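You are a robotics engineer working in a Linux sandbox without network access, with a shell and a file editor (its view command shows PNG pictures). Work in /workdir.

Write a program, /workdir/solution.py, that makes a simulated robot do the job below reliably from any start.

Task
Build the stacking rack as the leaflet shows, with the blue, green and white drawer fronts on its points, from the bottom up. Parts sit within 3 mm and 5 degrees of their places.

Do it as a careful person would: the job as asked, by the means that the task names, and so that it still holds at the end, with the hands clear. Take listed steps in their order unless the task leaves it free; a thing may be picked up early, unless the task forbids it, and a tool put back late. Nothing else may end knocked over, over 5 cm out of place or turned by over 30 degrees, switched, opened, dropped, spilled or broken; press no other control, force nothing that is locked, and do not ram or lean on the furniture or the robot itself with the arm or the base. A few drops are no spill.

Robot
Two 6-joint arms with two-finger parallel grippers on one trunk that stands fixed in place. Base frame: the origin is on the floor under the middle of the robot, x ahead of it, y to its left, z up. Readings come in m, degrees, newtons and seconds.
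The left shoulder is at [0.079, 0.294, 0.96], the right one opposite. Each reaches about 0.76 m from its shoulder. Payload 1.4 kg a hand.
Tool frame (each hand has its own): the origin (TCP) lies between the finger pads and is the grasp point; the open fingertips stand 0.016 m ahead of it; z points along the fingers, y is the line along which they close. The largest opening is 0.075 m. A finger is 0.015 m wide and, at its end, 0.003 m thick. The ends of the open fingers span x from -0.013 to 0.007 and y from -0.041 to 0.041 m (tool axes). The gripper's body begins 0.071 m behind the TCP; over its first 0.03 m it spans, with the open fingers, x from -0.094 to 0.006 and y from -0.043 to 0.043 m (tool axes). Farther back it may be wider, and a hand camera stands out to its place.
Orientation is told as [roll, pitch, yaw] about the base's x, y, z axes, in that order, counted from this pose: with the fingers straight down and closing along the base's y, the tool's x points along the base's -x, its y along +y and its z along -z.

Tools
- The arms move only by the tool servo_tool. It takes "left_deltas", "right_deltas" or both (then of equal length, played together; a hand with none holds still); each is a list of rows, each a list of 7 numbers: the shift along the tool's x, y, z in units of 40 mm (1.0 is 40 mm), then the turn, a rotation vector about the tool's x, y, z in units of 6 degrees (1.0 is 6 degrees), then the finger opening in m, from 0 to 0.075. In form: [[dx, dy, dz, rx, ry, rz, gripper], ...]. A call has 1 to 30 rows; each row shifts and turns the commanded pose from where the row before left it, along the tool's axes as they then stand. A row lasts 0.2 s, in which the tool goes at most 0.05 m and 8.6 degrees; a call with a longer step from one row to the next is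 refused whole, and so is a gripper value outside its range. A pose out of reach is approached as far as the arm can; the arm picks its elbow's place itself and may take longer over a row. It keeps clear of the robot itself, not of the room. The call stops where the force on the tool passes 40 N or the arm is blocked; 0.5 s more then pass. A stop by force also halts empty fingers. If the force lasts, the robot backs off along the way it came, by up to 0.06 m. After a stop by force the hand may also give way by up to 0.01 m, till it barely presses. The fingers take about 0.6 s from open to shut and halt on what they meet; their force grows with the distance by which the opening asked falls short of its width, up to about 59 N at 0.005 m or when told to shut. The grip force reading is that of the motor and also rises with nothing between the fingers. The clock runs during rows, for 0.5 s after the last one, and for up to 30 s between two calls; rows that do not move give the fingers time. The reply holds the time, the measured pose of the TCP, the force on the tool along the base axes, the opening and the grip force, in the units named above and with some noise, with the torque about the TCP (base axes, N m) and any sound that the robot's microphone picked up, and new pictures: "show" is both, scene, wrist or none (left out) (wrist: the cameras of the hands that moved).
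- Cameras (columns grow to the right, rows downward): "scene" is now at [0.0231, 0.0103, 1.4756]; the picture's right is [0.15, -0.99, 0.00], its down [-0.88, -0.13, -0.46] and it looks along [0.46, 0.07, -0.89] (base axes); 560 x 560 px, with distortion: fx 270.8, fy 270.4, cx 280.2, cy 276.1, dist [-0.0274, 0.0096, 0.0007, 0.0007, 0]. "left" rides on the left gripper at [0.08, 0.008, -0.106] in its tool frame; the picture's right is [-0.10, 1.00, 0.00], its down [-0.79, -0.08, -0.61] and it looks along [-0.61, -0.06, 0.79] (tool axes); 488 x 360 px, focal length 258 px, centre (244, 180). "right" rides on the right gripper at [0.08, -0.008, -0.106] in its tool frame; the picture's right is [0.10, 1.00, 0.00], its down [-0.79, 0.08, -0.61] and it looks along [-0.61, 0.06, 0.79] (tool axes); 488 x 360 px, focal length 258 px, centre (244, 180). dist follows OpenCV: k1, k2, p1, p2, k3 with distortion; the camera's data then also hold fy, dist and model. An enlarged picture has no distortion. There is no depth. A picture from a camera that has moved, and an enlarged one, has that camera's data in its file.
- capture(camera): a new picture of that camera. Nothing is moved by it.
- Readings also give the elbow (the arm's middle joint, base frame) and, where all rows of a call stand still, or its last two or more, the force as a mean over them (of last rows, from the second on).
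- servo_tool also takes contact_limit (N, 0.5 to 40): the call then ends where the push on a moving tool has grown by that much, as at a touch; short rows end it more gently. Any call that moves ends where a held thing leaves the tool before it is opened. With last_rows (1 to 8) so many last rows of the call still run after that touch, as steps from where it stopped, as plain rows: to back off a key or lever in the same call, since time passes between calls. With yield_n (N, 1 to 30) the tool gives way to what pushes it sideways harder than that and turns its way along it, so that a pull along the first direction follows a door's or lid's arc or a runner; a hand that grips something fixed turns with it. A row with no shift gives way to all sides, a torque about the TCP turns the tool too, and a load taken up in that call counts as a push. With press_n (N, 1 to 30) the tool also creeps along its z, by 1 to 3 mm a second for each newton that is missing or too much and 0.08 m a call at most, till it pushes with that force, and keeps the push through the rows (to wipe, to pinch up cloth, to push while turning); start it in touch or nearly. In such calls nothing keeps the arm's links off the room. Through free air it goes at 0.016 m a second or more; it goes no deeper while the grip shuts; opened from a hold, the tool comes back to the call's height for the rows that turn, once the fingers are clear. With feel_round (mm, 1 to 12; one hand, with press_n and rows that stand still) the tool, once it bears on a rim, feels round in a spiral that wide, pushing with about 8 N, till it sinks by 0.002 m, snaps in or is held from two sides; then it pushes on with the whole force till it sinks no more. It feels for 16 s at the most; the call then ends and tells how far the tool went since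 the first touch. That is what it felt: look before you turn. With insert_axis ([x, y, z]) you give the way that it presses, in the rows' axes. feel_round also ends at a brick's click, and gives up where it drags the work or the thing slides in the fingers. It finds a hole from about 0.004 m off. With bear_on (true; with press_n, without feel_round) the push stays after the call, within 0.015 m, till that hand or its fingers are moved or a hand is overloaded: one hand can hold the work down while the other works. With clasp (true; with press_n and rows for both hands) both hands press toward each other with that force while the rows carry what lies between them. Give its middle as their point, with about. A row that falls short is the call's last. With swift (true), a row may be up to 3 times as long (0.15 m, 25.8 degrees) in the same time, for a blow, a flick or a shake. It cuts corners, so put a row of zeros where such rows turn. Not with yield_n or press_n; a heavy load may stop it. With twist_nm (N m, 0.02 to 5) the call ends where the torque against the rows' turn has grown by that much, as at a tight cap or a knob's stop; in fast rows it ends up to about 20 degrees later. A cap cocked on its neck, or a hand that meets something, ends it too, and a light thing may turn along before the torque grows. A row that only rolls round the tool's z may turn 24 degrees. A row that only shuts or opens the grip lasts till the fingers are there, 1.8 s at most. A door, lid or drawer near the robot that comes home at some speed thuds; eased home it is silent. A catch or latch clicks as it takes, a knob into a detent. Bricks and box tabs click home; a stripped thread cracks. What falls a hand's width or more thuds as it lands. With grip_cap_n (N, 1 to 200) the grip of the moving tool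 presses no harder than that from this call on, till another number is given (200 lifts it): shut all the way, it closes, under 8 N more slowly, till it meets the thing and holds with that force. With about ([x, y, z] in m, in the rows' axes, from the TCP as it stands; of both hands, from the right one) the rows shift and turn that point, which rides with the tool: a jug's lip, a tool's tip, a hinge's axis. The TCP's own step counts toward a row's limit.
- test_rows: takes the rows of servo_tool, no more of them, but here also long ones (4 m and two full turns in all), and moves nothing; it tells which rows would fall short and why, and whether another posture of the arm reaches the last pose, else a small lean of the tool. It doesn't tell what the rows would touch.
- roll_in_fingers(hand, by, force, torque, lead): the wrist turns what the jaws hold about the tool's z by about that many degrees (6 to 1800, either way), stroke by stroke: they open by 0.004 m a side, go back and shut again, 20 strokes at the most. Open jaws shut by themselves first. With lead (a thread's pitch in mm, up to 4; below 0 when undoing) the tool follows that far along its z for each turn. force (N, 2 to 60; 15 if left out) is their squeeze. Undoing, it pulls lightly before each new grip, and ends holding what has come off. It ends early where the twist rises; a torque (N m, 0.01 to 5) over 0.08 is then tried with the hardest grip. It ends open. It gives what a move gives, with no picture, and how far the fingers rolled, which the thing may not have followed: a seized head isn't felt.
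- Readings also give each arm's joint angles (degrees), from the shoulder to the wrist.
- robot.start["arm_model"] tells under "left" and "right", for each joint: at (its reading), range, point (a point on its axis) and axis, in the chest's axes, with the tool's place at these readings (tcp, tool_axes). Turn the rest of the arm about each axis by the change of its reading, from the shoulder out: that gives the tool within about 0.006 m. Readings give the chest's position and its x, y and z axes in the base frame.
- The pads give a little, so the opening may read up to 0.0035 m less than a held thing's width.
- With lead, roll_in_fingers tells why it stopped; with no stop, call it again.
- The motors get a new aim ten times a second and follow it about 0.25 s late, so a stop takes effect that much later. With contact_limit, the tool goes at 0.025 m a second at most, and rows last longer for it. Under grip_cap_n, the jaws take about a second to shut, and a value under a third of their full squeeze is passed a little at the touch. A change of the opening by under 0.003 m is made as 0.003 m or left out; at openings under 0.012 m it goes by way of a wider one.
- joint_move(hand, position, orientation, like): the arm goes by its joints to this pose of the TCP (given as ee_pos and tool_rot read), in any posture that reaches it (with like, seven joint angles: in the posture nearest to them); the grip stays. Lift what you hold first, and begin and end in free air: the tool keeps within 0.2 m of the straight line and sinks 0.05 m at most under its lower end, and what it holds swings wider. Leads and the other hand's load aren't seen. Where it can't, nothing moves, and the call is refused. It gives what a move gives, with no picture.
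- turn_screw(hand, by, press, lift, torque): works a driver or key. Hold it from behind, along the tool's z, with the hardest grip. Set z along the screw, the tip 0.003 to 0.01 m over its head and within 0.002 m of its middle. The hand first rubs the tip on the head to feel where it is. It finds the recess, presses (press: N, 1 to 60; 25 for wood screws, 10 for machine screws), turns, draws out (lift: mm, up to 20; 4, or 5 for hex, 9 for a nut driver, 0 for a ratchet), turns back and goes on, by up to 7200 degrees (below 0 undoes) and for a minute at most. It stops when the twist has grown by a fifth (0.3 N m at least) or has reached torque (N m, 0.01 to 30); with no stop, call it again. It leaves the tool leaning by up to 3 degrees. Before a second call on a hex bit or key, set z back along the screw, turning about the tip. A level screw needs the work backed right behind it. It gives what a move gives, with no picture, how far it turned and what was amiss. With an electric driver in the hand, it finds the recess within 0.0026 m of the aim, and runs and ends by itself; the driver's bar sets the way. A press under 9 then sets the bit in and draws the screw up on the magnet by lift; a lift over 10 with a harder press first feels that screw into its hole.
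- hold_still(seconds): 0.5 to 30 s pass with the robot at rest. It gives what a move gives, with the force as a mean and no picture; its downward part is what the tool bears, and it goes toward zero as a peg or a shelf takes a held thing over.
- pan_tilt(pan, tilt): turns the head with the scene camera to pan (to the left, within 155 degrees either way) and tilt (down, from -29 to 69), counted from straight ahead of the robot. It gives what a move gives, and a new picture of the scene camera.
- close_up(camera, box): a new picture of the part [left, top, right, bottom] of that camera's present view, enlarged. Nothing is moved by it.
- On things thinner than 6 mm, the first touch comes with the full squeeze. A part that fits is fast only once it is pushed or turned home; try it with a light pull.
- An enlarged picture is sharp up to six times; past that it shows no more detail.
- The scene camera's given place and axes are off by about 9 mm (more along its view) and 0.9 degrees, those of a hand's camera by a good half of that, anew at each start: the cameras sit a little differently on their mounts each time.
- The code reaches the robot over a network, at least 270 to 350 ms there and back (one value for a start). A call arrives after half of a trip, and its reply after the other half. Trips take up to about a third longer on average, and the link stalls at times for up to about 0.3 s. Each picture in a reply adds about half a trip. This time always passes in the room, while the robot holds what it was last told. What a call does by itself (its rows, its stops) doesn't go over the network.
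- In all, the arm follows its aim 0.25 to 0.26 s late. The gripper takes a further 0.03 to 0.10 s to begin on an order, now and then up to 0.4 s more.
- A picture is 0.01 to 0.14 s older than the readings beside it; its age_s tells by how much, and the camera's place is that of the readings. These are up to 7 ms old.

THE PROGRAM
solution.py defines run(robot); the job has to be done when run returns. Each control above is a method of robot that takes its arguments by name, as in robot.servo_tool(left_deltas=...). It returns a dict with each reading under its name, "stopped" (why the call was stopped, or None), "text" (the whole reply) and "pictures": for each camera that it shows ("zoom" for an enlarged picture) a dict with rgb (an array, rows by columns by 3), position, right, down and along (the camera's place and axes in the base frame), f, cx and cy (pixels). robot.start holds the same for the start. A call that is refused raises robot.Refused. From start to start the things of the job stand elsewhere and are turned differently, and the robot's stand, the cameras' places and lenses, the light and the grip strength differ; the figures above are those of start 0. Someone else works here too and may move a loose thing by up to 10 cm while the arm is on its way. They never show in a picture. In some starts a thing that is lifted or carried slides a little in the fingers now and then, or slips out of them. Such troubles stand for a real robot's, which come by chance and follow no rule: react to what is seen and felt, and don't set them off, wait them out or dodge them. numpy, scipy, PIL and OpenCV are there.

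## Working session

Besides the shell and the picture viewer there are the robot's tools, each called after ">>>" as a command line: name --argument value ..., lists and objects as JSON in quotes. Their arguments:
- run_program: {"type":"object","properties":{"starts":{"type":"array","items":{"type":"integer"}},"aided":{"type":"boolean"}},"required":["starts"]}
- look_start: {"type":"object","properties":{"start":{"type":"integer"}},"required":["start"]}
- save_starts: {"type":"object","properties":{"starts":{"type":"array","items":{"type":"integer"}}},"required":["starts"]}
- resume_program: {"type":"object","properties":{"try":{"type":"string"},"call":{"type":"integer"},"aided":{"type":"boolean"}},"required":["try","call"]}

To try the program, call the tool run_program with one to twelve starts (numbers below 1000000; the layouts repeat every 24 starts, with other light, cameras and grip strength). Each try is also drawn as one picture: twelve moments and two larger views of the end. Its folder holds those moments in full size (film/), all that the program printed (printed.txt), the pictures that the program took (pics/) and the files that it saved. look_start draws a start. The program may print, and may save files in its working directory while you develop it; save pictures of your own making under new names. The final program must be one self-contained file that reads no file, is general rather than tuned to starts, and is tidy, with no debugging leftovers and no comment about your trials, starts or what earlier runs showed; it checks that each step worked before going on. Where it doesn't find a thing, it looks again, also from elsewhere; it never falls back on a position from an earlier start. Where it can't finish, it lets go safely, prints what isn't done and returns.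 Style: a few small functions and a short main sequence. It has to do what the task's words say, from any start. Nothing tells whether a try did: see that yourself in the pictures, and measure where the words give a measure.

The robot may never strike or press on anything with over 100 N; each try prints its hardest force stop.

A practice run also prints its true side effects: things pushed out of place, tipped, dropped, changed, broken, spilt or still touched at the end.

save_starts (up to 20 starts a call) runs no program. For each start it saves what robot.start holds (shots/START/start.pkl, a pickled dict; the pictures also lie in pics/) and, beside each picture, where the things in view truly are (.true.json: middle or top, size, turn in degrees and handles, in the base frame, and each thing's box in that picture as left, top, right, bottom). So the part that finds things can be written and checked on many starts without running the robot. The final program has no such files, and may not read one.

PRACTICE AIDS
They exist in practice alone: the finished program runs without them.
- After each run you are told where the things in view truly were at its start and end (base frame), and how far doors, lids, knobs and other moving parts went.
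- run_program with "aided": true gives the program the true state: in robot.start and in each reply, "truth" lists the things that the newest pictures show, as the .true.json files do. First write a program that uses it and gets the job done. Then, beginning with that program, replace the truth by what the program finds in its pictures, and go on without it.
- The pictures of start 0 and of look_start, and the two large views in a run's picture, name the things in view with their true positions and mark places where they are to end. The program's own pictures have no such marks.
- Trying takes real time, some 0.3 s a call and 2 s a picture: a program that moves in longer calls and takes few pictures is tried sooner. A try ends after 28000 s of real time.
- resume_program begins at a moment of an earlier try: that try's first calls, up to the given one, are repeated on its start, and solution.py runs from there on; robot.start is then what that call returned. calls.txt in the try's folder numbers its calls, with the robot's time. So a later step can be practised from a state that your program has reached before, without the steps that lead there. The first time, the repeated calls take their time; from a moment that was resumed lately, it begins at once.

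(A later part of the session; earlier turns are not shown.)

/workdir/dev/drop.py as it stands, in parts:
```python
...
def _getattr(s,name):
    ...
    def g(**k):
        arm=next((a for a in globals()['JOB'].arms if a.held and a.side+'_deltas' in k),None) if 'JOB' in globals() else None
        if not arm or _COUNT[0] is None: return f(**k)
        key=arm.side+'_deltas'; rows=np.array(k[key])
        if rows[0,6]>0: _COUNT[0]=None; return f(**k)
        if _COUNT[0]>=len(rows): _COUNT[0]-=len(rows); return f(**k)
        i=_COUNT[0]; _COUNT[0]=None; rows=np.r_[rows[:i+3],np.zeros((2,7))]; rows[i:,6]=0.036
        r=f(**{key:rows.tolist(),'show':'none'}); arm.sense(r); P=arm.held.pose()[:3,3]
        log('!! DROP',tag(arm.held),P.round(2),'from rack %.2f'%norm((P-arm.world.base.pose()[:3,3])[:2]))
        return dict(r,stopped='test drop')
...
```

>>> run_program --starts '[388,389,390,391,394,395,396,397,398,399,400,401]' --aided true

```text
start 388: the program ran to its end; ended at 1311 s after 557 calls; force stops 0; side effects: none; picture: runs/047_start388/film.png
truly, at the start (base frame, m): rack base middle [0.57, 0.265, 0.764], turned 2.0 degrees; pointed rail middle [0.325, 0.021, 0.751], turned 6.0 degrees; pointed rail middle [0.396, 0.04, 0.751], turned 1.0 degrees; blue slab front middle [0.472, 0.659, 0.761], turned -87.0 degrees; rack post middle [0.339, -0.092, 0.785], turned -86.0 degrees; rack post middle [0.407, -0.104, 0.785], turned -94.0 degrees; rack post middle [0.544, 0.013, 0.785], turned -88.0 degrees; rack post middle [0.59, 0.027, 0.785], turned -115.0 degrees; pointed rail middle [0.452, -0.004, 0.751], turned -2.0 degrees; pointed rail middle [0.5, 0.018, 0.751], turned -2.0 degrees; green slab front middle [0.615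, 0.641, 0.761], turned -74.0 degrees; rack post middle [0.364, -0.19, 0.785], turned -90.0 degrees; rack post middle [0.41, -0.195, 0.785], turned -115.0 degrees; rack post middle [0.537, -0.095, 0.785], turned -100.0 degrees; rack post middle [0.496, -0.166, 0.785], turned -94.0 degrees; pointed rail middle [0.739, 0.093, 0.751], turned -130.0 degrees
truly, at the end (base frame, m): rack base middle [0.495, 0.306, 0.764], turned -31.0 degrees; pointed rail middle [0.568, 0.262, 0.771], turned 149.0 degrees; pointed rail middle [0.422, 0.35, 0.771], turned 149.0 degrees; blue slab front middle [0.494, 0.305, 0.803], turned -31.0 degrees; rack post middle [0.534, 0.207, 0.817], turned -156.0 degrees; pointed rail middle [0.568, 0.262, 0.845], turned 149.0 degrees; pointed rail middle [0.422, 0.35, 0.845], turned 149.0 degrees; green slab front middle [0.494, 0.306, 0.877], turned -32.0 degrees; rack post middle [0.389, 0.295, 0.817], turned -148.0 degrees; rack post middle [0.535, 0.207, 0.891], turned -141.0 degrees; rack post middle [0.389, 0.296, 0.891], turned -142.0 degrees; pointed rail middle [0.567, 0.262, 0.919], turned -31.0 degrees; pointed rail middle [0.422, 0.351, 0.919], turned -31.0 degrees; white slab front middle [0.495, 0.307, 0.951], turned -31.0 degrees; tie bar middle [0.462, 0.251, 0.926], turned 149.0 degrees; tie bar middle [0.528, 0.361, 0.926], turned -31.0 degrees
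[33] the tie is not where it was expected.
[338] the post has slipped.
[557] The rack is built.

start 389: the program ran to its end; ended at 2019 s after 978 calls; force stops 0; side effects: none; picture: runs/047_start389/film.png
truly, at the start (base frame, m): rack base middle [0.502, 0.299, 0.764], turned -92.0 degrees; pointed rail middle [0.316, 0.012, 0.751], turned 18.0 degrees; pointed rail middle [0.398, 0.024, 0.751], turned -4.0 degrees; blue slab front middle [0.492, 0.664, 0.761], turned -102.0 degrees; rack post middle [0.349, -0.108, 0.785], turned -88.0 degrees; rack post middle [0.481, -0.046, 0.785], turned -100.0 degrees; rack post middle [0.43, -0.092, 0.785], turned -75.0 degrees; rack post middle [0.549, -0.1, 0.785], turned -105.0 degrees; pointed rail middle [0.549, 0.082, 0.751], turned 29.0 degrees; pointed rail middle [0.352, -0.157, 0.751], turned 84.0 degrees; green slab front middle [0.642, 0.654, 0.761], turned -85.0 degrees; rack post middle [0.412, -0.208, 0.785], turned -87.0 degrees; rack post middle [0.487, -0.208, 0.785], turned -86.0 degrees; rack post middle [0.494, -0.118, 0.785], turned -58.0 degrees; rack post middle [0.573, -0.148, 0.785], turned -115.0 degrees; pointed rail middle [0.761, 0.082, 0.751], turned -65.0 degrees
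truly, at the end (base frame, m): rack base middle [0.467, 0.364, 0.764], turned -127.0 degrees; pointed rail middle [0.519, 0.432, 0.771], turned 53.0 degrees; pointed rail middle [0.416, 0.296, 0.771], turned 53.0 degrees; blue slab front middle [0.467, 0.364, 0.803], turned -127.0 degrees; rack post middle [0.467, 0.258, 0.817], turned 160.0 degrees; rack post middle [0.467, 0.47, 0.817], turned 173.0 degrees; rack post middle [0.467, 0.47, 0.891], turned 28.0 degrees; pointed rail middle [0.519, 0.432, 0.845], turned 53.0 degrees; pointed rail middle [0.416, 0.296, 0.845], turned 53.0 degrees; green slab front middle [0.469, 0.364, 0.877], turned -127.0 degrees; rack post middle [0.57, 0.393, 0.891], turned 108.0 degrees; rack post middle [0.467, 0.257, 0.891], turned -72.0 degrees; rack post middle [0.365, 0.334, 0.817], turned 76.0 degrees; rack post middle [0.365, 0.334, 0.891], turned 2.0 degrees; pointed rail middle [0.519, 0.432, 0.919], turned -127.0 degrees; pointed rail middle [0.416, 0.296, 0.919], turned -127.0 degrees
[165] the fingers missed the blue front.
[175] the blue front is not where it was expected.
[744] a tie is out of reach.
[978] Giving up: the work makes no headway.
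[978] Not fitted: tie.

start 390: the program ran to its end; ended at 2454 s after 1050 calls; force stops 0; side effects: dry tie is still touched; picture: runs/047_start390/film.png
truly, at the start (base frame, m): rack base middle [0.547, 0.224, 0.764], turned -89.0 degrees; pointed rail middle [0.362, 0.011, 0.751], turned -9.0 degrees; pointed rail middle [0.397, -0.354, 0.751], turned 127.0 degrees; blue slab front middle [0.513, 0.502, 0.761], turned -90.0 degrees; rack post middle [0.366, -0.168, 0.785], turned -110.0 degrees; rack post middle [0.551, -0.073, 0.785], turned -117.0 degrees; rack post middle [0.629, -0.059, 0.785], turned -122.0 degrees; rack post middle [0.717, -0.099, 0.785], turned -56.0 degrees; pointed rail middle [0.456, -0.027, 0.751], turned 27.0 degrees; pointed rail middle [0.673, 0.19, 0.751], turned -174.0 degrees; green slab front middle [0.635, 0.485, 0.761], turned -82.0 degrees; rack post middle [0.341, -0.256, 0.785], turned -92.0 degrees; rack post middle [0.483, -0.254, 0.785], turned -104.0 degrees; rack post middle [0.536, -0.207, 0.785], turned -102.0 degrees; rack post middle [0.742, -0.221, 0.785], turned -80.0 degrees; pointed rail middle [0.639, 0.008, 0.751], turned -77.0 degrees
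truly, at the end (base frame, m): rack base middle [0.469, 0.207, 0.764], turned -54.0 degrees; pointed rail middle [0.52, 0.138, 0.771], turned 126.0 degrees; pointed rail middle [0.52, 0.138, 0.845], turned 126.0 degrees; blue slab front middle [0.469, 0.206, 0.803], turned -54.0 degrees; rack post middle [0.571, 0.177, 0.891], turned -49.0 degrees; rack post middle [0.367, 0.238, 0.891], turned -7.0 degrees; pointed rail middle [0.419, 0.276, 0.771], turned 126.0 degrees; pointed rail middle [0.419, 0.277, 0.919], turned -54.0 degrees; green slab front middle [0.47, 0.207, 0.877], turned -54.0 degrees; rack post middle [0.368, 0.238, 0.817], turned -118.0 degrees; rack post middle [0.471, 0.101, 0.892], turned -42.0 degrees; rack post middle [0.468, 0.101, 0.817], turned -44.0 degrees; rack post middle [0.471, 0.314, 0.891], turned 21.0 degrees; pointed rail middle [0.419, 0.276, 0.845], turned -54.0 degrees; pointed rail middle [0.535, 0.118, 0.909], turned -75.0 degrees; white slab front middle [0.512, 0.441, 0.761], turned -27.0 degrees
[587] the fingers missed the rail.
[597] the rail lies otherwise than it seemed.
[812] the white front does not sit right.
[876] the base is not where it was expected.
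[929] the tie lies otherwise than it seemed.
[941] the tie is not where it was expected.
[987] the left hand would knock against the rack.
[1002] the fingers missed the tie.
[1049] Giving up: the work makes no headway.
[1050] Not fitted: white front, tie.

start 391: the program ran to its end; ended at 2302 s after 963 calls; force stops 0; side effects: none; picture: runs/047_start391/film.png
truly, at the start (base frame, m): rack base middle [0.498, 0.26, 0.764], turned 88.0 degrees; pointed rail middle [0.313, 0.093, 0.751], turned -5.0 degrees; pointed rail middle [0.375, 0.05, 0.751], turned 2.0 degrees; blue slab front middle [0.472, 0.613, 0.761], turned -91.0 degrees; rack post middle [0.325, -0.106, 0.785], turned -80.0 degrees; rack post middle [0.371, -0.072, 0.785], turned -82.0 degrees; rack post middle [0.482, -0.1, 0.785], turned -104.0 degrees; rack post middle [0.524, -0.096, 0.785], turned -80.0 degrees; pointed rail middle [0.442, 0.04, 0.751], turned 0.0 degrees; pointed rail middle [0.477, -0.228, 0.751], turned 97.0 degrees; green slab front middle [0.591, 0.658, 0.761], turned -89.0 degrees; rack post middle [0.38, -0.15, 0.785], turned -98.0 degrees; rack post middle [0.316, -0.174, 0.785], turned -101.0 degrees; rack post middle [0.592, -0.072, 0.785], turned -103.0 degrees; rack post middle [0.502, -0.161, 0.785], turned -106.0 degrees; pointed rail middle [0.554, 0.059, 0.751], turned -116.0 degrees
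truly, at the end (base frame, m): rack base middle [0.468, 0.324, 0.764], turned 53.0 degrees; pointed rail middle [0.417, 0.256, 0.771], turned 53.0 degrees; pointed rail middle [0.417, 0.256, 0.845], turned 53.0 degrees; blue slab front middle [0.468, 0.325, 0.803], turned -127.0 degrees; rack post middle [0.468, 0.43, 0.817], turned -78.0 degrees; rack post middle [0.571, 0.353, 0.891], turned -124.0 degrees; rack post middle [0.468, 0.43, 0.891], turned 64.0 degrees; pointed rail middle [0.52, 0.392, 0.771], turned 53.0 degrees; pointed rail middle [0.519, 0.391, 0.919], turned 53.0 degrees; green slab front middle [0.467, 0.325, 0.877], turned -127.0 degrees; rack post middle [0.366, 0.295, 0.817], turned -83.0 degrees; rack post middle [0.468, 0.217, 0.817], turned -77.0 degrees; rack post middle [0.366, 0.294, 0.891], turned 136.0 degrees; rack post middle [0.468, 0.218, 0.891], turned -89.0 degrees; pointed rail middle [0.52, 0.391, 0.845], turned -127.0 degrees; pointed rail middle [0.417, 0.256, 0.919], turned 53.0 degrees
[91] the fingers cannot be brought to the tie.
[103] the tie lies otherwise than it seemed.
[154] the fingers missed the rail.
[164] the rail lies otherwise than it seemed.
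[282] the post is not where it was expected.
[532] the left hand would knock against the rack.
[566] the left arm fell short: stopped in row 7 (left hand): the held thing 
[606] the left arm fell short: stopped in row 29 (left hand): the held thing
[709] the tie does not go home.
[963] The rack is built.

start 394: the program ran to its end; ended at 572 s after 282 calls; force stops 0; side effects: none; picture: runs/047_start394/film.png
truly, at the start (base frame, m): rack base middle [0.508, 0.174, 0.764], turned -85.0 degrees; pointed rail middle [0.307, -0.048, 0.751], turned 179.0 degrees; pointed rail middle [0.484, -0.426, 0.751], turned -102.0 degrees; blue slab front middle [0.477, 0.497, 0.761], turned -87.0 degrees; rack post middle [0.322, -0.236, 0.785], turned -106.0 degrees; rack post middle [0.393, -0.145, 0.785], turned -54.0 degrees; rack post middle [0.57, -0.193, 0.785], turned -92.0 degrees; rack post middle [0.491, -0.236, 0.785], turned -102.0 degrees; pointed rail middle [0.442, -0.11, 0.751], turned 0.0 degrees; pointed rail middle [0.777, -0.149, 0.751], turned -158.0 degrees; green slab front middle [0.595, 0.493, 0.761], turned -90.0 degrees; rack post middle [0.324, -0.294, 0.785], turned -84.0 degrees; rack post middle [0.517, -0.189, 0.785], turned -73.0 degrees; rack post middle [0.436, -0.268, 0.785], turned -88.0 degrees; rack post middle [0.628, -0.205, 0.785], turned -103.0 degrees; pointed rail middle [0.534, -0.057, 0.751], turned -150.0 degrees
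truly, at the end (base frame, m): rack base middle [0.465, 0.209, 0.764], turned -56.0 degrees; pointed rail middle [0.513, 0.138, 0.771], turned -56.0 degrees; pointed rail middle [0.484, -0.426, 0.751], turned -102.0 degrees; blue slab front middle [0.477, 0.497, 0.761], turned -87.0 degrees; rack post middle [0.322, -0.236, 0.785], turned -106.0 degrees; rack post middle [0.393, -0.145, 0.785], turned -54.0 degrees; rack post middle [0.57, -0.193, 0.785], turned -92.0 degrees; rack post middle [0.491, -0.236, 0.785], turned -102.0 degrees; pointed rail middle [0.442, -0.11, 0.751], turned 0.0 degrees; pointed rail middle [0.777, -0.149, 0.751], turned -158.0 degrees; green slab front middle [0.595, 0.493, 0.761], turned -90.0 degrees; rack post middle [0.324, -0.294, 0.785], turned -84.0 degrees; rack post middle [0.517, -0.189, 0.785], turned -73.0 degrees; rack post middle [0.436, -0.268, 0.785], turned -88.0 degrees; rack post middle [0.628, -0.205, 0.785], turned -103.0 degrees; pointed rail middle [0.476, 0.224, 0.771], turned -77.0 degrees
[190] the rail is not where it was expected.
[220] the rail lies otherwise than it seemed.
[281] Giving up: the work makes no headway.
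[282] Not fitted: rail, blue front, post, post, post, post, rail, rail, gree

start 395: the program ran to its end; ended at 1559 s after 642 calls; force stops 0; side effects: none; picture: runs/047_start395/film.png
truly, at the start (base frame, m): rack base middle [0.494, 0.189, 0.764], turned 119.0 degrees; pointed rail middle [0.273, -0.015, 0.751], turned -171.0 degrees; pointed rail middle [0.334, -0.06, 0.751], turned 0.0 degrees; blue slab front middle [0.425, 0.543, 0.761], turned -88.0 degrees; rack post middle [0.266, -0.181, 0.785], turned -59.0 degrees; rack post middle [0.377, -0.084, 0.785], turned -83.0 degrees; rack post middle [0.441, -0.101, 0.785], turned -119.0 degrees; rack post middle [0.454, -0.211, 0.785], turned -110.0 degrees; pointed rail middle [0.576, -0.077, 0.751], turned 64.0 degrees; pointed rail middle [0.44, -0.364, 0.751], turned 117.0 degrees; green slab front middle [0.558, 0.475, 0.761], turned -81.0 degrees; rack post middle [0.266, -0.124, 0.785], turned -91.0 degrees; rack post middle [0.358, -0.257, 0.785], turned -68.0 degrees; rack post middle [0.538, -0.19, 0.785], turned -74.0 degrees; rack post middle [0.512, -0.247, 0.785], turned -62.0 degrees; pointed rail middle [0.662, -0.22, 0.751], turned -23.0 degrees
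truly, at the end (base frame, m): rack base middle [0.494, 0.188, 0.764], turned 118.0 degrees; pointed rail middle [0.534, 0.114, 0.771], turned -61.0 degrees; pointed rail middle [0.535, 0.113, 0.845], turned 118.0 degrees; blue slab front middle [0.493, 0.187, 0.803], turned -62.0 degrees; rack post middle [0.397, 0.233, 0.817], turned -173.0 degrees; pointed rail middle [0.453, 0.263, 0.771], turned 118.0 degrees; pointed rail middle [0.535, 0.114, 0.919], turned 118.0 degrees; green slab front middle [0.494, 0.188, 0.877], turned -62.0 degrees; rack post middle [0.478, 0.083, 0.817], turned -115.0 degrees; rack post middle [0.591, 0.144, 0.891], turned 35.0 degrees; rack post middle [0.478, 0.083, 0.891], turned -93.0 degrees; rack post middle [0.397, 0.233, 0.891], turned 40.0 degrees; pointed rail middle [0.454, 0.263, 0.919], turned -61.0 degrees; pointed rail middle [0.454, 0.264, 0.845], turned -62.0 degrees; white slab front middle [0.494, 0.189, 0.951], turned 118.0 degrees; tie bar middle [0.438, 0.158, 0.926], turned -62.0 degrees
[57] the fingers cannot be brought to the rail.
[92] the rail is not where it was expected.
[642] The rack is built.

start 396: the program ran to its end; ended at 915 s after 400 calls; force stops 0; side effects: dry rail on the floor; picture: runs/047_start396/film.png
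truly, at the start (base frame, m): rack base middle [0.563, 0.286, 0.764], turned -113.0 degrees; pointed rail middle [0.323, -0.028, 0.751], turned -8.0 degrees; pointed rail middle [0.394, -0.049, 0.751], turned -5.0 degrees; blue slab front middle [0.49, 0.604, 0.761], turned -94.0 degrees; rack post middle [0.295, -0.158, 0.785], turned -73.0 degrees; rack post middle [0.429, -0.163, 0.785], turned -88.0 degrees; rack post middle [0.601, -0.109, 0.785], turned -76.0 degrees; rack post middle [0.498, -0.132, 0.785], turned -120.0 degrees; pointed rail middle [0.448, 0.01, 0.751], turned 2.0 degrees; pointed rail middle [0.523, 0.003, 0.751], turned -19.0 degrees; rack post middle [0.37, -0.18, 0.785], turned -83.0 degrees; rack post middle [0.417, -0.213, 0.785], turned -83.0 degrees; rack post middle [0.496, -0.177, 0.785], turned -76.0 degrees; rack post middle [0.643, -0.236, 0.785], turned -67.0 degrees; pointed rail middle [0.671, 0.031, 0.751], turned -75.0 degrees; pointed rail middle [0.553, -0.307, 0.751], turned 85.0 degrees
truly, at the end (base frame, m): rack base middle [0.48, 0.326, 0.764], turned -144.0 degrees; pointed rail middle [0.55, 0.376, 0.771], turned 35.0 degrees; pointed rail middle [0.411, 0.277, 0.771], turned 36.0 degrees; blue slab front middle [0.48, 0.327, 0.803], turned -144.0 degrees; rack post middle [0.587, 0.324, 0.817], turned -69.0 degrees; rack post middle [0.448, 0.225, 0.817], turned -86.0 degrees; rack post middle [0.601, -0.109, 0.785], turned -76.0 degrees; rack post middle [0.374, 0.329, 0.817], turned 22.0 degrees; pointed rail middle [0.55, 0.376, 0.845], turned 35.0 degrees; pointed rail middle [-0.311, 0.588, 0.013], turned 31.0 degrees; green slab front middle [0.625, 0.603, 0.761], turned -96.0 degrees; rack post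 middle [0.513, 0.428, 0.817], turned 74.0 degrees; rack post middle [0.417, -0.213, 0.785], turned -83.0 degrees; rack post middle [0.496, -0.177, 0.785], turned -76.0 degrees; rack post middle [0.643, -0.236, 0.785], turned -67.0 degrees; pointed rail middle [0.671, 0.031, 0.751], turned -75.0 degrees
[50] the tie is not where it was expected.
[300] the rail is not where it was expected.
[322] the rail lies otherwise than it seemed.
[399] Giving up: the work makes no headway.
[400] Not fitted: rail, green front, post, post, post, post, rail, rail, whi

start 397: the program ran to its end; ended at 2856 s after 1408 calls; force stops 0; side effects: none; picture: runs/047_start397/film.png
truly, at the start (base frame, m): rack base middle [0.509, 0.285, 0.764], turned -95.0 degrees; pointed rail middle [0.304, -0.015, 0.751], turned -8.0 degrees; pointed rail middle [0.439, 0.036, 0.751], turned -12.0 degrees; blue slab front middle [0.474, 0.578, 0.761], turned -90.0 degrees; rack post middle [0.311, -0.146, 0.785], turned -122.0 degrees; rack post middle [0.444, -0.08, 0.785], turned -89.0 degrees; rack post middle [0.456, -0.139, 0.785], turned -96.0 degrees; rack post middle [0.619, -0.142, 0.785], turned -58.0 degrees; pointed rail middle [0.681, -0.064, 0.751], turned 86.0 degrees; pointed rail middle [0.523, -0.01, 0.751], turned -5.0 degrees; green slab front middle [0.615, 0.605, 0.761], turned -81.0 degrees; rack post middle [0.352, -0.211, 0.785], turned -105.0 degrees; rack post middle [0.539, -0.156, 0.785], turned -106.0 degrees; rack post middle [0.438, -0.208, 0.785], turned -123.0 degrees; rack post middle [0.533, -0.21, 0.785], turned -109.0 degrees; pointed rail middle [0.754, 0.16, 0.751], turned -62.0 degrees
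truly, at the end (base frame, m): rack base middle [0.419, 0.255, 0.764], turned -142.0 degrees; pointed rail middle [0.486, 0.307, 0.771], turned 38.0 degrees; pointed rail middle [0.486, 0.306, 0.845], turned 38.0 degrees; blue slab front middle [0.419, 0.255, 0.803], turned -142.0 degrees; rack post middle [0.446, 0.357, 0.817], turned 55.0 degrees; rack post middle [0.391, 0.152, 0.817], turned -68.0 degrees; rack post middle [0.312, 0.252, 0.891], turned 10.0 degrees; pointed rail middle [0.352, 0.202, 0.919], turned 38.0 degrees; pointed rail middle [0.352, 0.202, 0.771], turned 38.0 degrees; green slab front middle [0.418, 0.254, 0.877], turned -142.0 degrees; rack post middle [0.312, 0.253, 0.817], turned 23.0 degrees; rack post middle [0.446, 0.357, 0.891], turned 21.0 degrees; rack post middle [0.391, 0.152, 0.891], turned -116.0 degrees; pointed rail middle [0.352, 0.202, 0.845], turned -142.0 degrees; pointed rail middle [0.486, 0.307, 0.919], turned 38.0 degrees; white slab front middle [0.419, 0.255, 0.951], turned -142.0 degrees
[33] the tie is not where it was expected.
[210] the fingers missed the rail.
[220] the rail lies otherwise than it seemed.
[746] the left arm fell short: stopped in row 8 (left hand): the held thing 
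[910] the left arm fell short: stopped in row 7 (left hand): the held thing 
[977] the tie is not where it was expected.
[1000] the tie lies otherwise than it seemed.
[1407] a tie was not to be seen.
[1407] Giving up: the work makes no headway.
[1408] Not fitted: tie.

start 398: the program ran to its end; ended at 1555 s after 632 calls; force stops 0; side effects: none; picture: runs/047_start398/film.png
truly, at the start (base frame, m): rack base middle [0.511, 0.251, 0.764], turned 168.0 degrees; pointed rail middle [0.285, -0.08, 0.751], turned 3.0 degrees; pointed rail middle [0.337, -0.078, 0.751], turned 3.0 degrees; blue slab front middle [0.429, 0.498, 0.761], turned -91.0 degrees; rack post middle [0.303, -0.197, 0.785], turned -72.0 degrees; rack post middle [0.363, -0.202, 0.785], turned -80.0 degrees; rack post middle [0.568, -0.18, 0.785], turned -66.0 degrees; rack post middle [0.478, -0.14, 0.785], turned -59.0 degrees; pointed rail middle [0.404, -0.064, 0.751], turned 0.0 degrees; pointed rail middle [0.482, 0.016, 0.751], turned 180.0 degrees; green slab front middle [0.575, 0.51, 0.761], turned -94.0 degrees; rack post middle [0.248, -0.286, 0.785], turned -80.0 degrees; rack post middle [0.429, -0.307, 0.785], turned -105.0 degrees; rack post middle [0.366, -0.255, 0.785], turned -102.0 degrees; rack post middle [0.517, -0.196, 0.785], turned -109.0 degrees; pointed rail middle [0.737, 0.116, 0.751], turned 133.0 degrees
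truly, at the end (base frame, m): rack base middle [0.427, 0.235, 0.764], turned -158.0 degrees; pointed rail middle [0.506, 0.267, 0.771], turned 22.0 degrees; pointed rail middle [0.348, 0.203, 0.845], turned 22.0 degrees; blue slab front middle [0.427, 0.235, 0.803], turned -158.0 degrees; rack post middle [0.53, 0.207, 0.817], turned 146.0 degrees; rack post middle [0.482, 0.326, 0.817], turned 62.0 degrees; rack post middle [0.372, 0.143, 0.817], turned 80.0 degrees; pointed rail middle [0.348, 0.203, 0.771], turned 22.0 degrees; pointed rail middle [0.506, 0.266, 0.845], turned -158.0 degrees; green slab front middle [0.427, 0.235, 0.877], turned -158.0 degrees; rack post middle [0.248, -0.286, 0.785], turned -80.0 degrees; rack post middle [0.429, -0.307, 0.785], turned -105.0 degrees; rack post middle [0.53, 0.207, 0.891], turned -97.0 degrees; rack post middle [0.324, 0.263, 0.817], turned -17.0 degrees; pointed rail middle [0.737, 0.116, 0.751], turned 133.0 degrees; pointed rail middle [0.577, -0.068, 0.751], turned -38.0 degrees
[121] the right arm fell short: out of reach.
[470] the left arm fell short: stopped in row 5 (left hand): the held thing 
[540] a post is out of reach.
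[555] the fingers missed the post.
[567] the post is not where it was expected.
[632] Giving up: the work makes no headway.
[632] Not fitted: post, post, post, rail, rail, white front, tie, tie.

start 399: the program ran to its end; ended at 1772 s after 772 calls; force stops 0; side effects: dry front white was dropped, not set down; dry post was dropped, not set down; dry post was dropped, not set down; picture: runs/047_start399/film.png
truly, at the start (base frame, m): rack base middle [0.481, 0.272, 0.764], turned 87.0 degrees; pointed rail middle [0.273, 0.048, 0.751], turned 0.0 degrees; pointed rail middle [0.378, 0.037, 0.751], turned 157.0 degrees; blue slab front middle [0.438, 0.597, 0.761], turned -87.0 degrees; rack post middle [0.272, -0.159, 0.785], turned -107.0 degrees; rack post middle [0.342, -0.115, 0.785], turned -87.0 degrees; rack post middle [0.503, -0.092, 0.785], turned -123.0 degrees; rack post middle [0.627, -0.097, 0.785], turned -96.0 degrees; pointed rail middle [0.335, -0.32, 0.751], turned 91.0 degrees; pointed rail middle [0.45, -0.01, 0.751], turned 0.0 degrees; green slab front middle [0.566, 0.621, 0.761], turned 82.0 degrees; rack post middle [0.418, -0.143, 0.785], turned -68.0 degrees; rack post middle [0.462, -0.259, 0.785], turned -77.0 degrees; rack post middle [0.395, -0.098, 0.785], turned -102.0 degrees; rack post middle [0.535, -0.232, 0.785], turned -61.0 degrees; pointed rail middle [0.499, 0.029, 0.751], turned 177.0 degrees
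truly, at the end (base frame, m): rack base middle [0.384, 0.289, 0.764], turned 41.0 degrees; pointed rail middle [0.448, 0.345, 0.771], turned 41.0 degrees; pointed rail middle [0.321, 0.233, 0.845], turned -139.0 degrees; blue slab front middle [0.384, 0.289, 0.803], turned -139.0 degrees; rack post middle [0.406, 0.393, 0.817], turned 151.0 degrees; rack post middle [0.491, 0.297, 0.891], turned -129.0 degrees; rack post middle [0.279, 0.281, 0.891], turned -6.0 degrees; pointed rail middle [0.321, 0.232, 0.919], turned 41.0 degrees; pointed rail middle [0.448, 0.345, 0.845], turned 41.0 degrees; green slab front middle [0.384, 0.288, 0.877], turned -138.0 degrees; rack post middle [0.279, 0.281, 0.817], turned 104.0 degrees; rack post middle [0.406, 0.393, 0.891], turned 71.0 degrees; rack post middle [0.363, 0.184, 0.817], turned -88.0 degrees; rack post middle [0.363, 0.185, 0.891], turned -34.0 degrees; pointed rail middle [0.321, 0.233, 0.771], turned -139.0 degrees; pointed rail middle [0.448, 0.345, 0.919], turned -139.0 degrees
[150] the rail is not where it was expected.
[772] The rack is built.

start 400: the program ran to its end; ended at 1622 s after 711 calls; force stops 0; side effects: none; picture: runs/047_start400/film.png
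truly, at the start (base frame, m): rack base middle [0.496, 0.31, 0.764], turned -86.0 degrees; pointed rail middle [0.297, 0.127, 0.751], turned 179.0 degrees; pointed rail middle [0.503, 0.135, 0.751], turned -84.0 degrees; blue slab front middle [0.486, 0.608, 0.761], turned -89.0 degrees; rack post middle [0.33, -0.082, 0.785], turned -83.0 degrees; rack post middle [0.371, -0.091, 0.785], turned -90.0 degrees; rack post middle [0.436, -0.096, 0.785], turned -53.0 degrees; rack post middle [0.594, -0.099, 0.785], turned -110.0 degrees; pointed rail middle [0.422, 0.022, 0.751], turned 115.0 degrees; pointed rail middle [0.717, 0.1, 0.751], turned 38.0 degrees; green slab front middle [0.619, 0.612, 0.761], turned -96.0 degrees; rack post middle [0.364, -0.202, 0.785], turned -65.0 degrees; rack post middle [0.412, -0.14, 0.785], turned -80.0 degrees; rack post middle [0.539, -0.113, 0.785], turned -127.0 degrees; rack post middle [0.651, -0.122, 0.785], turned -90.0 degrees; pointed rail middle [0.475, -0.293, 0.751], turned 97.0 degrees
truly, at the end (base frame, m): rack base middle [0.412, 0.294, 0.764], turned -54.0 degrees; pointed rail middle [0.363, 0.363, 0.771], turned -54.0 degrees; pointed rail middle [0.462, 0.226, 0.845], turned -54.0 degrees; blue slab front middle [0.413, 0.295, 0.803], turned -54.0 degrees; rack post middle [0.41, 0.188, 0.817], turned -76.0 degrees; pointed rail middle [0.462, 0.226, 0.771], turned 126.0 degrees; pointed rail middle [0.362, 0.363, 0.845], turned 126.0 degrees; green slab front middle [0.41, 0.293, 0.877], turned -53.0 degrees; rack post middle [0.514, 0.263, 0.891], turned 34.0 degrees; rack post middle [0.31, 0.325, 0.817], turned 2.0 degrees; rack post middle [0.41, 0.188, 0.891], turned -86.0 degrees; rack post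 middle [0.31, 0.325, 0.891], turned -42.0 degrees; pointed rail middle [0.462, 0.226, 0.919], turned 126.0 degrees; pointed rail middle [0.362, 0.363, 0.919], turned 126.0 degrees; white slab front middle [0.411, 0.293, 0.951], turned 126.0 degrees; tie bar middle [0.36, 0.257, 0.926], turned 126.0 degrees
[555] the white front is not where it was expected.
[711] The rack is built.

start 401: the program ran to its end; ended at 3098 s after 1326 calls; force stops 0; side effects: none; picture: runs/047_start401/film.png
truly, at the start (base frame, m): rack base middle [0.556, 0.17, 0.764], turned 172.0 degrees; pointed rail middle [0.298, -0.217, 0.751], turned 166.0 degrees; pointed rail middle [0.367, -0.101, 0.751], turned 4.0 degrees; blue slab front middle [0.464, 0.514, 0.761], turned -90.0 degrees; rack post middle [0.369, -0.218, 0.785], turned -83.0 degrees; rack post middle [0.514, -0.202, 0.785], turned -53.0 degrees; rack post middle [0.43, -0.236, 0.785], turned -55.0 degrees; rack post middle [0.517, -0.256, 0.785], turned -87.0 degrees; pointed rail middle [0.463, -0.046, 0.751], turned -19.0 degrees; pointed rail middle [0.407, -0.381, 0.751], turned -96.0 degrees; green slab front middle [0.599, 0.475, 0.761], turned -96.0 degrees; rack post middle [0.371, -0.269, 0.785], turned -56.0 degrees; rack post middle [0.42, -0.288, 0.785], turned -91.0 degrees; rack post middle [0.573, -0.22, 0.785], turned -93.0 degrees; rack post middle [0.538, -0.295, 0.785], turned -80.0 degrees; pointed rail middle [0.591, -0.11, 0.751], turned 3.0 degrees
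truly, at the end (base frame, m): rack base middle [0.489, 0.152, 0.764], turned -165.0 degrees; pointed rail middle [0.571, 0.175, 0.845], turned -165.0 degrees; pointed rail middle [0.571, 0.174, 0.771], turned 15.0 degrees; blue slab front middle [0.487, 0.152, 0.803], turned -165.0 degrees; rack post middle [0.588, 0.112, 0.817], turned 148.0 degrees; rack post middle [0.556, 0.234, 0.892], turned -53.0 degrees; rack post middle [0.554, 0.236, 0.817], turned 72.0 degrees; pointed rail middle [0.407, 0.13, 0.771], turned 15.0 degrees; pointed rail middle [0.407, 0.13, 0.845], turned 15.0 degrees; green slab front middle [0.489, 0.152, 0.877], turned -165.0 degrees; rack post middle [0.39, 0.192, 0.891], turned 97.0 degrees; rack post middle [0.423, 0.068, 0.817], turned 57.0 degrees; rack post middle [0.39, 0.192, 0.817], turned -21.0 degrees; rack post middle [0.424, 0.068, 0.891], turned 11.0 degrees; pointed rail middle [0.585, 0.175, 0.909], turned 26.0 degrees; pointed rail middle [0.408, 0.13, 0.919], turned -165.0 degrees
[598] the post is not where it was expected.
[899] the tie does not sit right.
[955] the white front does not sit right.
[977] the base is not where it was expected.
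[1063] the left arm fell short: stopped in row 8 (left hand): the held thing 
[1202] the white front cannot be lined up.
[1254] the green front has been shifted.
[1268] the white front does not go home.
[1320] a white front is out of reach.
[1326] Giving up: the work makes no headway.
[1326] Not fitted: white front, tie.
```

```bash
cd /workdir/dev; for d in ../runs/047*; do echo "$(basename $d | cut -c10-): $(grep -h 'DROP\|held thing left the tool; the commanded pose is now the measured one \[' $d/dev.log | sed 's/STOP.*/SLIP/; s/!! DROP //; s/  */ /g; s/from rack /r/' | tr '\n' ' ')"; done | cut -c1-420; python3 fin.py '047*'
```

```text
388: [49] ti4 [0.57 0.48 0.79] r0.21 [506] ti4 [0.53 0.35 1.01] r0.06 
389: [86] ra10 [0.51 0.21 0.87] r0.15 [145] bl1 [0.61 0.5 0.86] r0.20 [290] po12 [0.5 0.05 0.86] r0.31 [326] po18 [0.52 0.07 0.87] r0.29 [385] ra7 [0.54 0.44 0.89] r0.11 [469] po16 [0.59 0.36 0.89] r0.11 [614] ti4 [0.63 0.16 0.89] r0.25 [664] ra6 [0.68 0.19 0.89] r0.26 
390: [278] ra7 [0.6 0.1 0.91] r0.18 [480] po18 [0.58 0.11 0.91] r0.16 [547] ra6 [0.57 0.22 0.96] r0.11 [658] wh3 [0.46 0.21 0.98] r0.00 [739] ti5 [0.5 0.09 0.99] r0.13 [779] ti5 [0.41 0.18 0.94] r0.06 [855] wh3 [0.46 0.22 0.98] r0.00 [917] SLIP [917] ti5 [0.37 0.13 0.89] r0.12 
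391: [39] ti4 [ 0.57 -0.01 0.85] r0.28 [138] ra9 [0.52 0.42 0.82] r0.11 [270] po13 [0.51 0.35 0.85] r0.05 [390] ra10 [0.49 0.2 0.89] r0.14 [518] po19 [0.53 0. 0.88] r0.33 [565] SLIP [585] ti4 [0.53 0.07 0.86] r0.27 [605] SLIP [821] ti4 [0.51 0.29 0.94] r0.06 [849] ti4 [0.54 0.28 0.95] r0.09 [894] ti4 [0.56 0.41 1.04] r0.13 [912] ti4 [0.53 0.3 1.01] r0.08 
394: [104] ra8 [0.43 0.28 0.86] r0.08 
395: [39] ra10 [0.54 0.09 0.83] r0.11 [194] po14 [0.47 0.09 0.8 ] r0.11 [473] ra7 [ 0.51 -0.24 0.93] r0.43 [508] ra9 [ 0.54 -0.1 0.82] r0.29 [530] ra9 [0.45 0.27 0.95] r0.09 [549] ra9 [0.46 0.52 0.92] r0.33 
396: [38] ti4 [0.39 0.41 0.84] r0.23 [272] ra10 [0.4 0.26 0.89] r0.11 
397: [116] ra11 [0.49 0.3 0.79] r0.08 [138] bl1 [0.47 0.63 0.75] r0.38 [164] ti5 [0.48 0.62 0.87] r0.37 [276] ra9 [0.35 0.2 0.79] r0.09 [317] ra9 [0.43 0.21 0.87] r0.05 [380] ra9 [0.34 0.19 0.82] r0.11 [560] ra9 [0.49 0.31 0.86] r0.08 [745] SLIP [767] ra8 [0.51 0.32 0.97] r0.11 [834] wh3 [0.42 0.38 0.97] r0.12 [850] SLIP [892] ti4 [0.48 0.18 0.95] r0.09 [909] SLIP [929] ti5 [0.53 0.47 0.95] r0.24 [963] ti4 [0.36 0.32
398: [105] ra8 [0.35 0.13 0.86] r0.12 [230] po12 [0.5 0.05 0.86] r0.19 [281] po14 [ 0.45 -0. 0.88] r0.23 [443] po19 [0.55 0.24 0.98] r0.13 [469] SLIP 
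399: [38] ti4 [0.37 0.78 0.79] r0.53 [115] ra10 [0.46 0.35 0.86] r0.11 [232] po16 [0.49 0.14 0.86] r0.18 [343] po13 [0.32 0.21 0.9 ] r0.09 [426] gr2 [0.56 0.53 0.91] r0.31 [467] gr2 [0.38 0.28 0.87] r0.00 [638] ra6 [0.3 0.21 0.97] r0.11 [680] wh3 [0.34 0.49 0.95] r0.21 [698] wh3 [0.37 0.41 0.97] r0.12 
400: [38] ti5 [ 0.51 -0.02 0.79] r0.34 [58] ti4 [0.5 0.22 0.87] r0.10 [129] ra8 [0.46 0.23 0.79] r0.09 [496] ra10 [0.34 0.39 0.97] r0.11 [597] ti5 [0.54 0.12 0.94] r0.22 [616] ti5 [0.54 0.12 0.94] r0.22 [635] ti5 [0.53 0.1 0.93] r0.23 [654] ti4 [0.51 0.48 0.93] r0.21 
401: [131] bl1 [0.52 0.3 0.86] r0.16 [149] SLIP [149] bl1 [0.51 0.37 0.89] r0.23 [191] po16 [ 0.47 -0.12 0.86] r0.27 [238] po18 [ 0.51 -0. 0.85] r0.15 [359] ra6 [ 0.38 -0.17 0.88] r0.33 [396] ra8 [ 0.48 -0.21 0.9 ] r0.36 [470] ra8 [0.39 0.12 0.9 ] r0.11 [512] SLIP [512] ra8 [ 0.46 -0.38 0.88] r0.52 [583] po15 [0.59 0.1 0.89] r0.11 [757] ra11 [0.56 0.07 0.98] r0.10 [872] ti4 [0.58 0.45 0.95] r0.32 [1062] SLIP [1310] w
```

View /workdir/v/a.png

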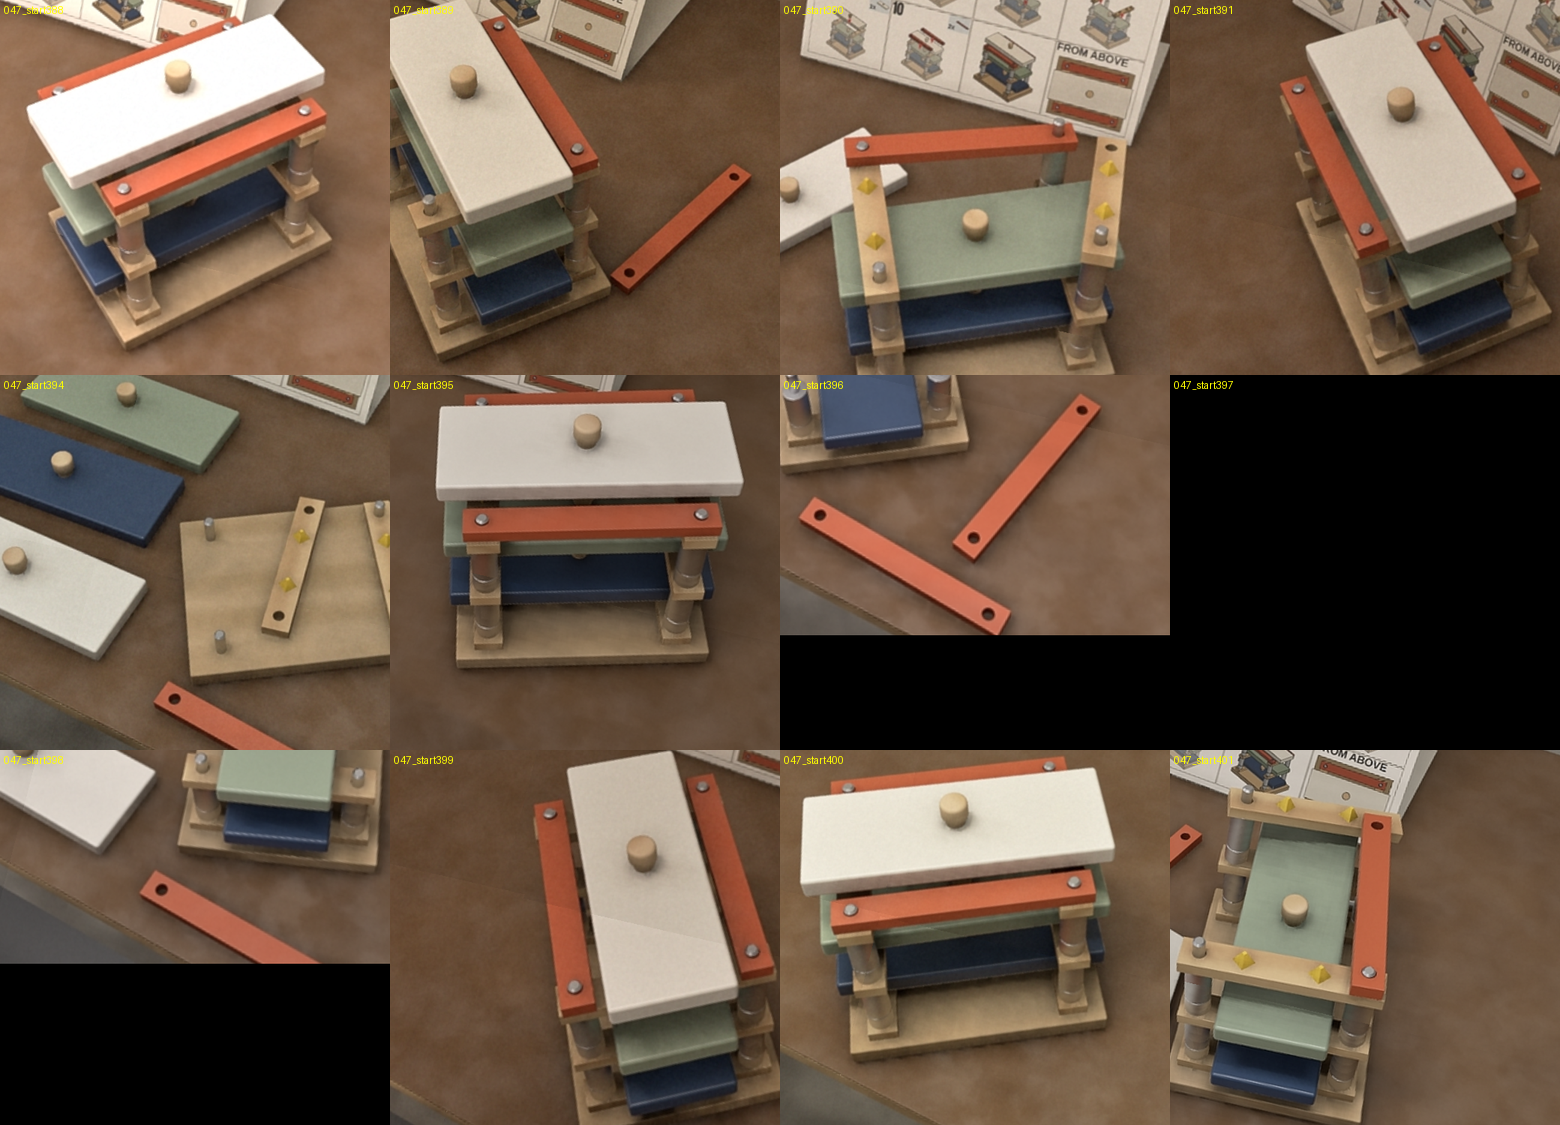

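```bash
cd /workdir/dev; ls; ls ../runs | tail -20; wc -l ../src/*.py
```

```text
aims.py
an1.py
an10.py
an11.py
an12.py
an13.py
an14.py
an15.py
an16.py
an17.py
an2.py
an3.py
an4.py
an5.py
an6.py
an7.py
an8.py
an9.py
base_exp.py
build.py
cal1.py
cal10.py
cal2.py
cal3.py
cal4.py
cal5.py
cal6.py
cal7.py
cal8.py
cal9.py
calls.py
cl.py
cm.py
dbgroute.py
dims.py
dims2.py
drop.py
e1.py
e10.py
e2.py
e3.py
e4.py
e5.py
e6.py
e7.py
e8.py
e9.py
e_tmp.py
ed.py
exp.py
fake.py
fin.py
fit0.py
fric.py
fs.py
full.py
heads.py
hole.py
hooks.py
jt.py
kin.py
kn.py
layout.pkl
lg.sh
lib.py
lint.py
maps.npz
meas.py
meas2.py
mf.sh
mont.py
off.py
ol.py
ol0.py
ortho.py
pl.py
plot.py
pre.py
reach.py
relayout.py
replay.py
res.py
rs.py
rv.py
show.py
sim.py
sites.py
six.py
six2.py
six3.py
sm.sh
st.py
stiff.py
t1.py
t10.py
t11.py
t12.py
t13.py
t14.py
t15.py
t16.py
t17.py
t18.py
t19.py
t2.py
t3.py
t4.py
t5.py
t6.py
t7.py
t8.py
t9.py
tb.py
tb2.py
tb3.py
tee.py
tie1.py
tip.py
tk
tq.py
tq2.py
tq3.py
tr.py
ts.py
vc.sh
vec.py
vv.sh
x1.py
x2.py
x3.py
x4.py
x5.py
x6.py
x7.py
x8.py
x9.py
044_start384
044_start385
044_start386
044_start387
044_start392
044_start393
045_start376
046_start376
047_start388
047_start389
047_start390
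047_start391
047_start394
047_start395
047_start396
047_start397
047_start398
047_start399
047_start400
047_start401
   141 ../src/a_geometry.py
   103 ../src/b_shapes.py
   149 ../src/c_filter.py
   126 ../src/d_vision.py
   145 ../src/e_world.py
   265 ../src/f_survey.py
   255 ../src/g_arm.py
   279 ../src/h_plan.py
   279 ../src/i_hands.py
   498 ../src/j_job.py
  2240 total
```

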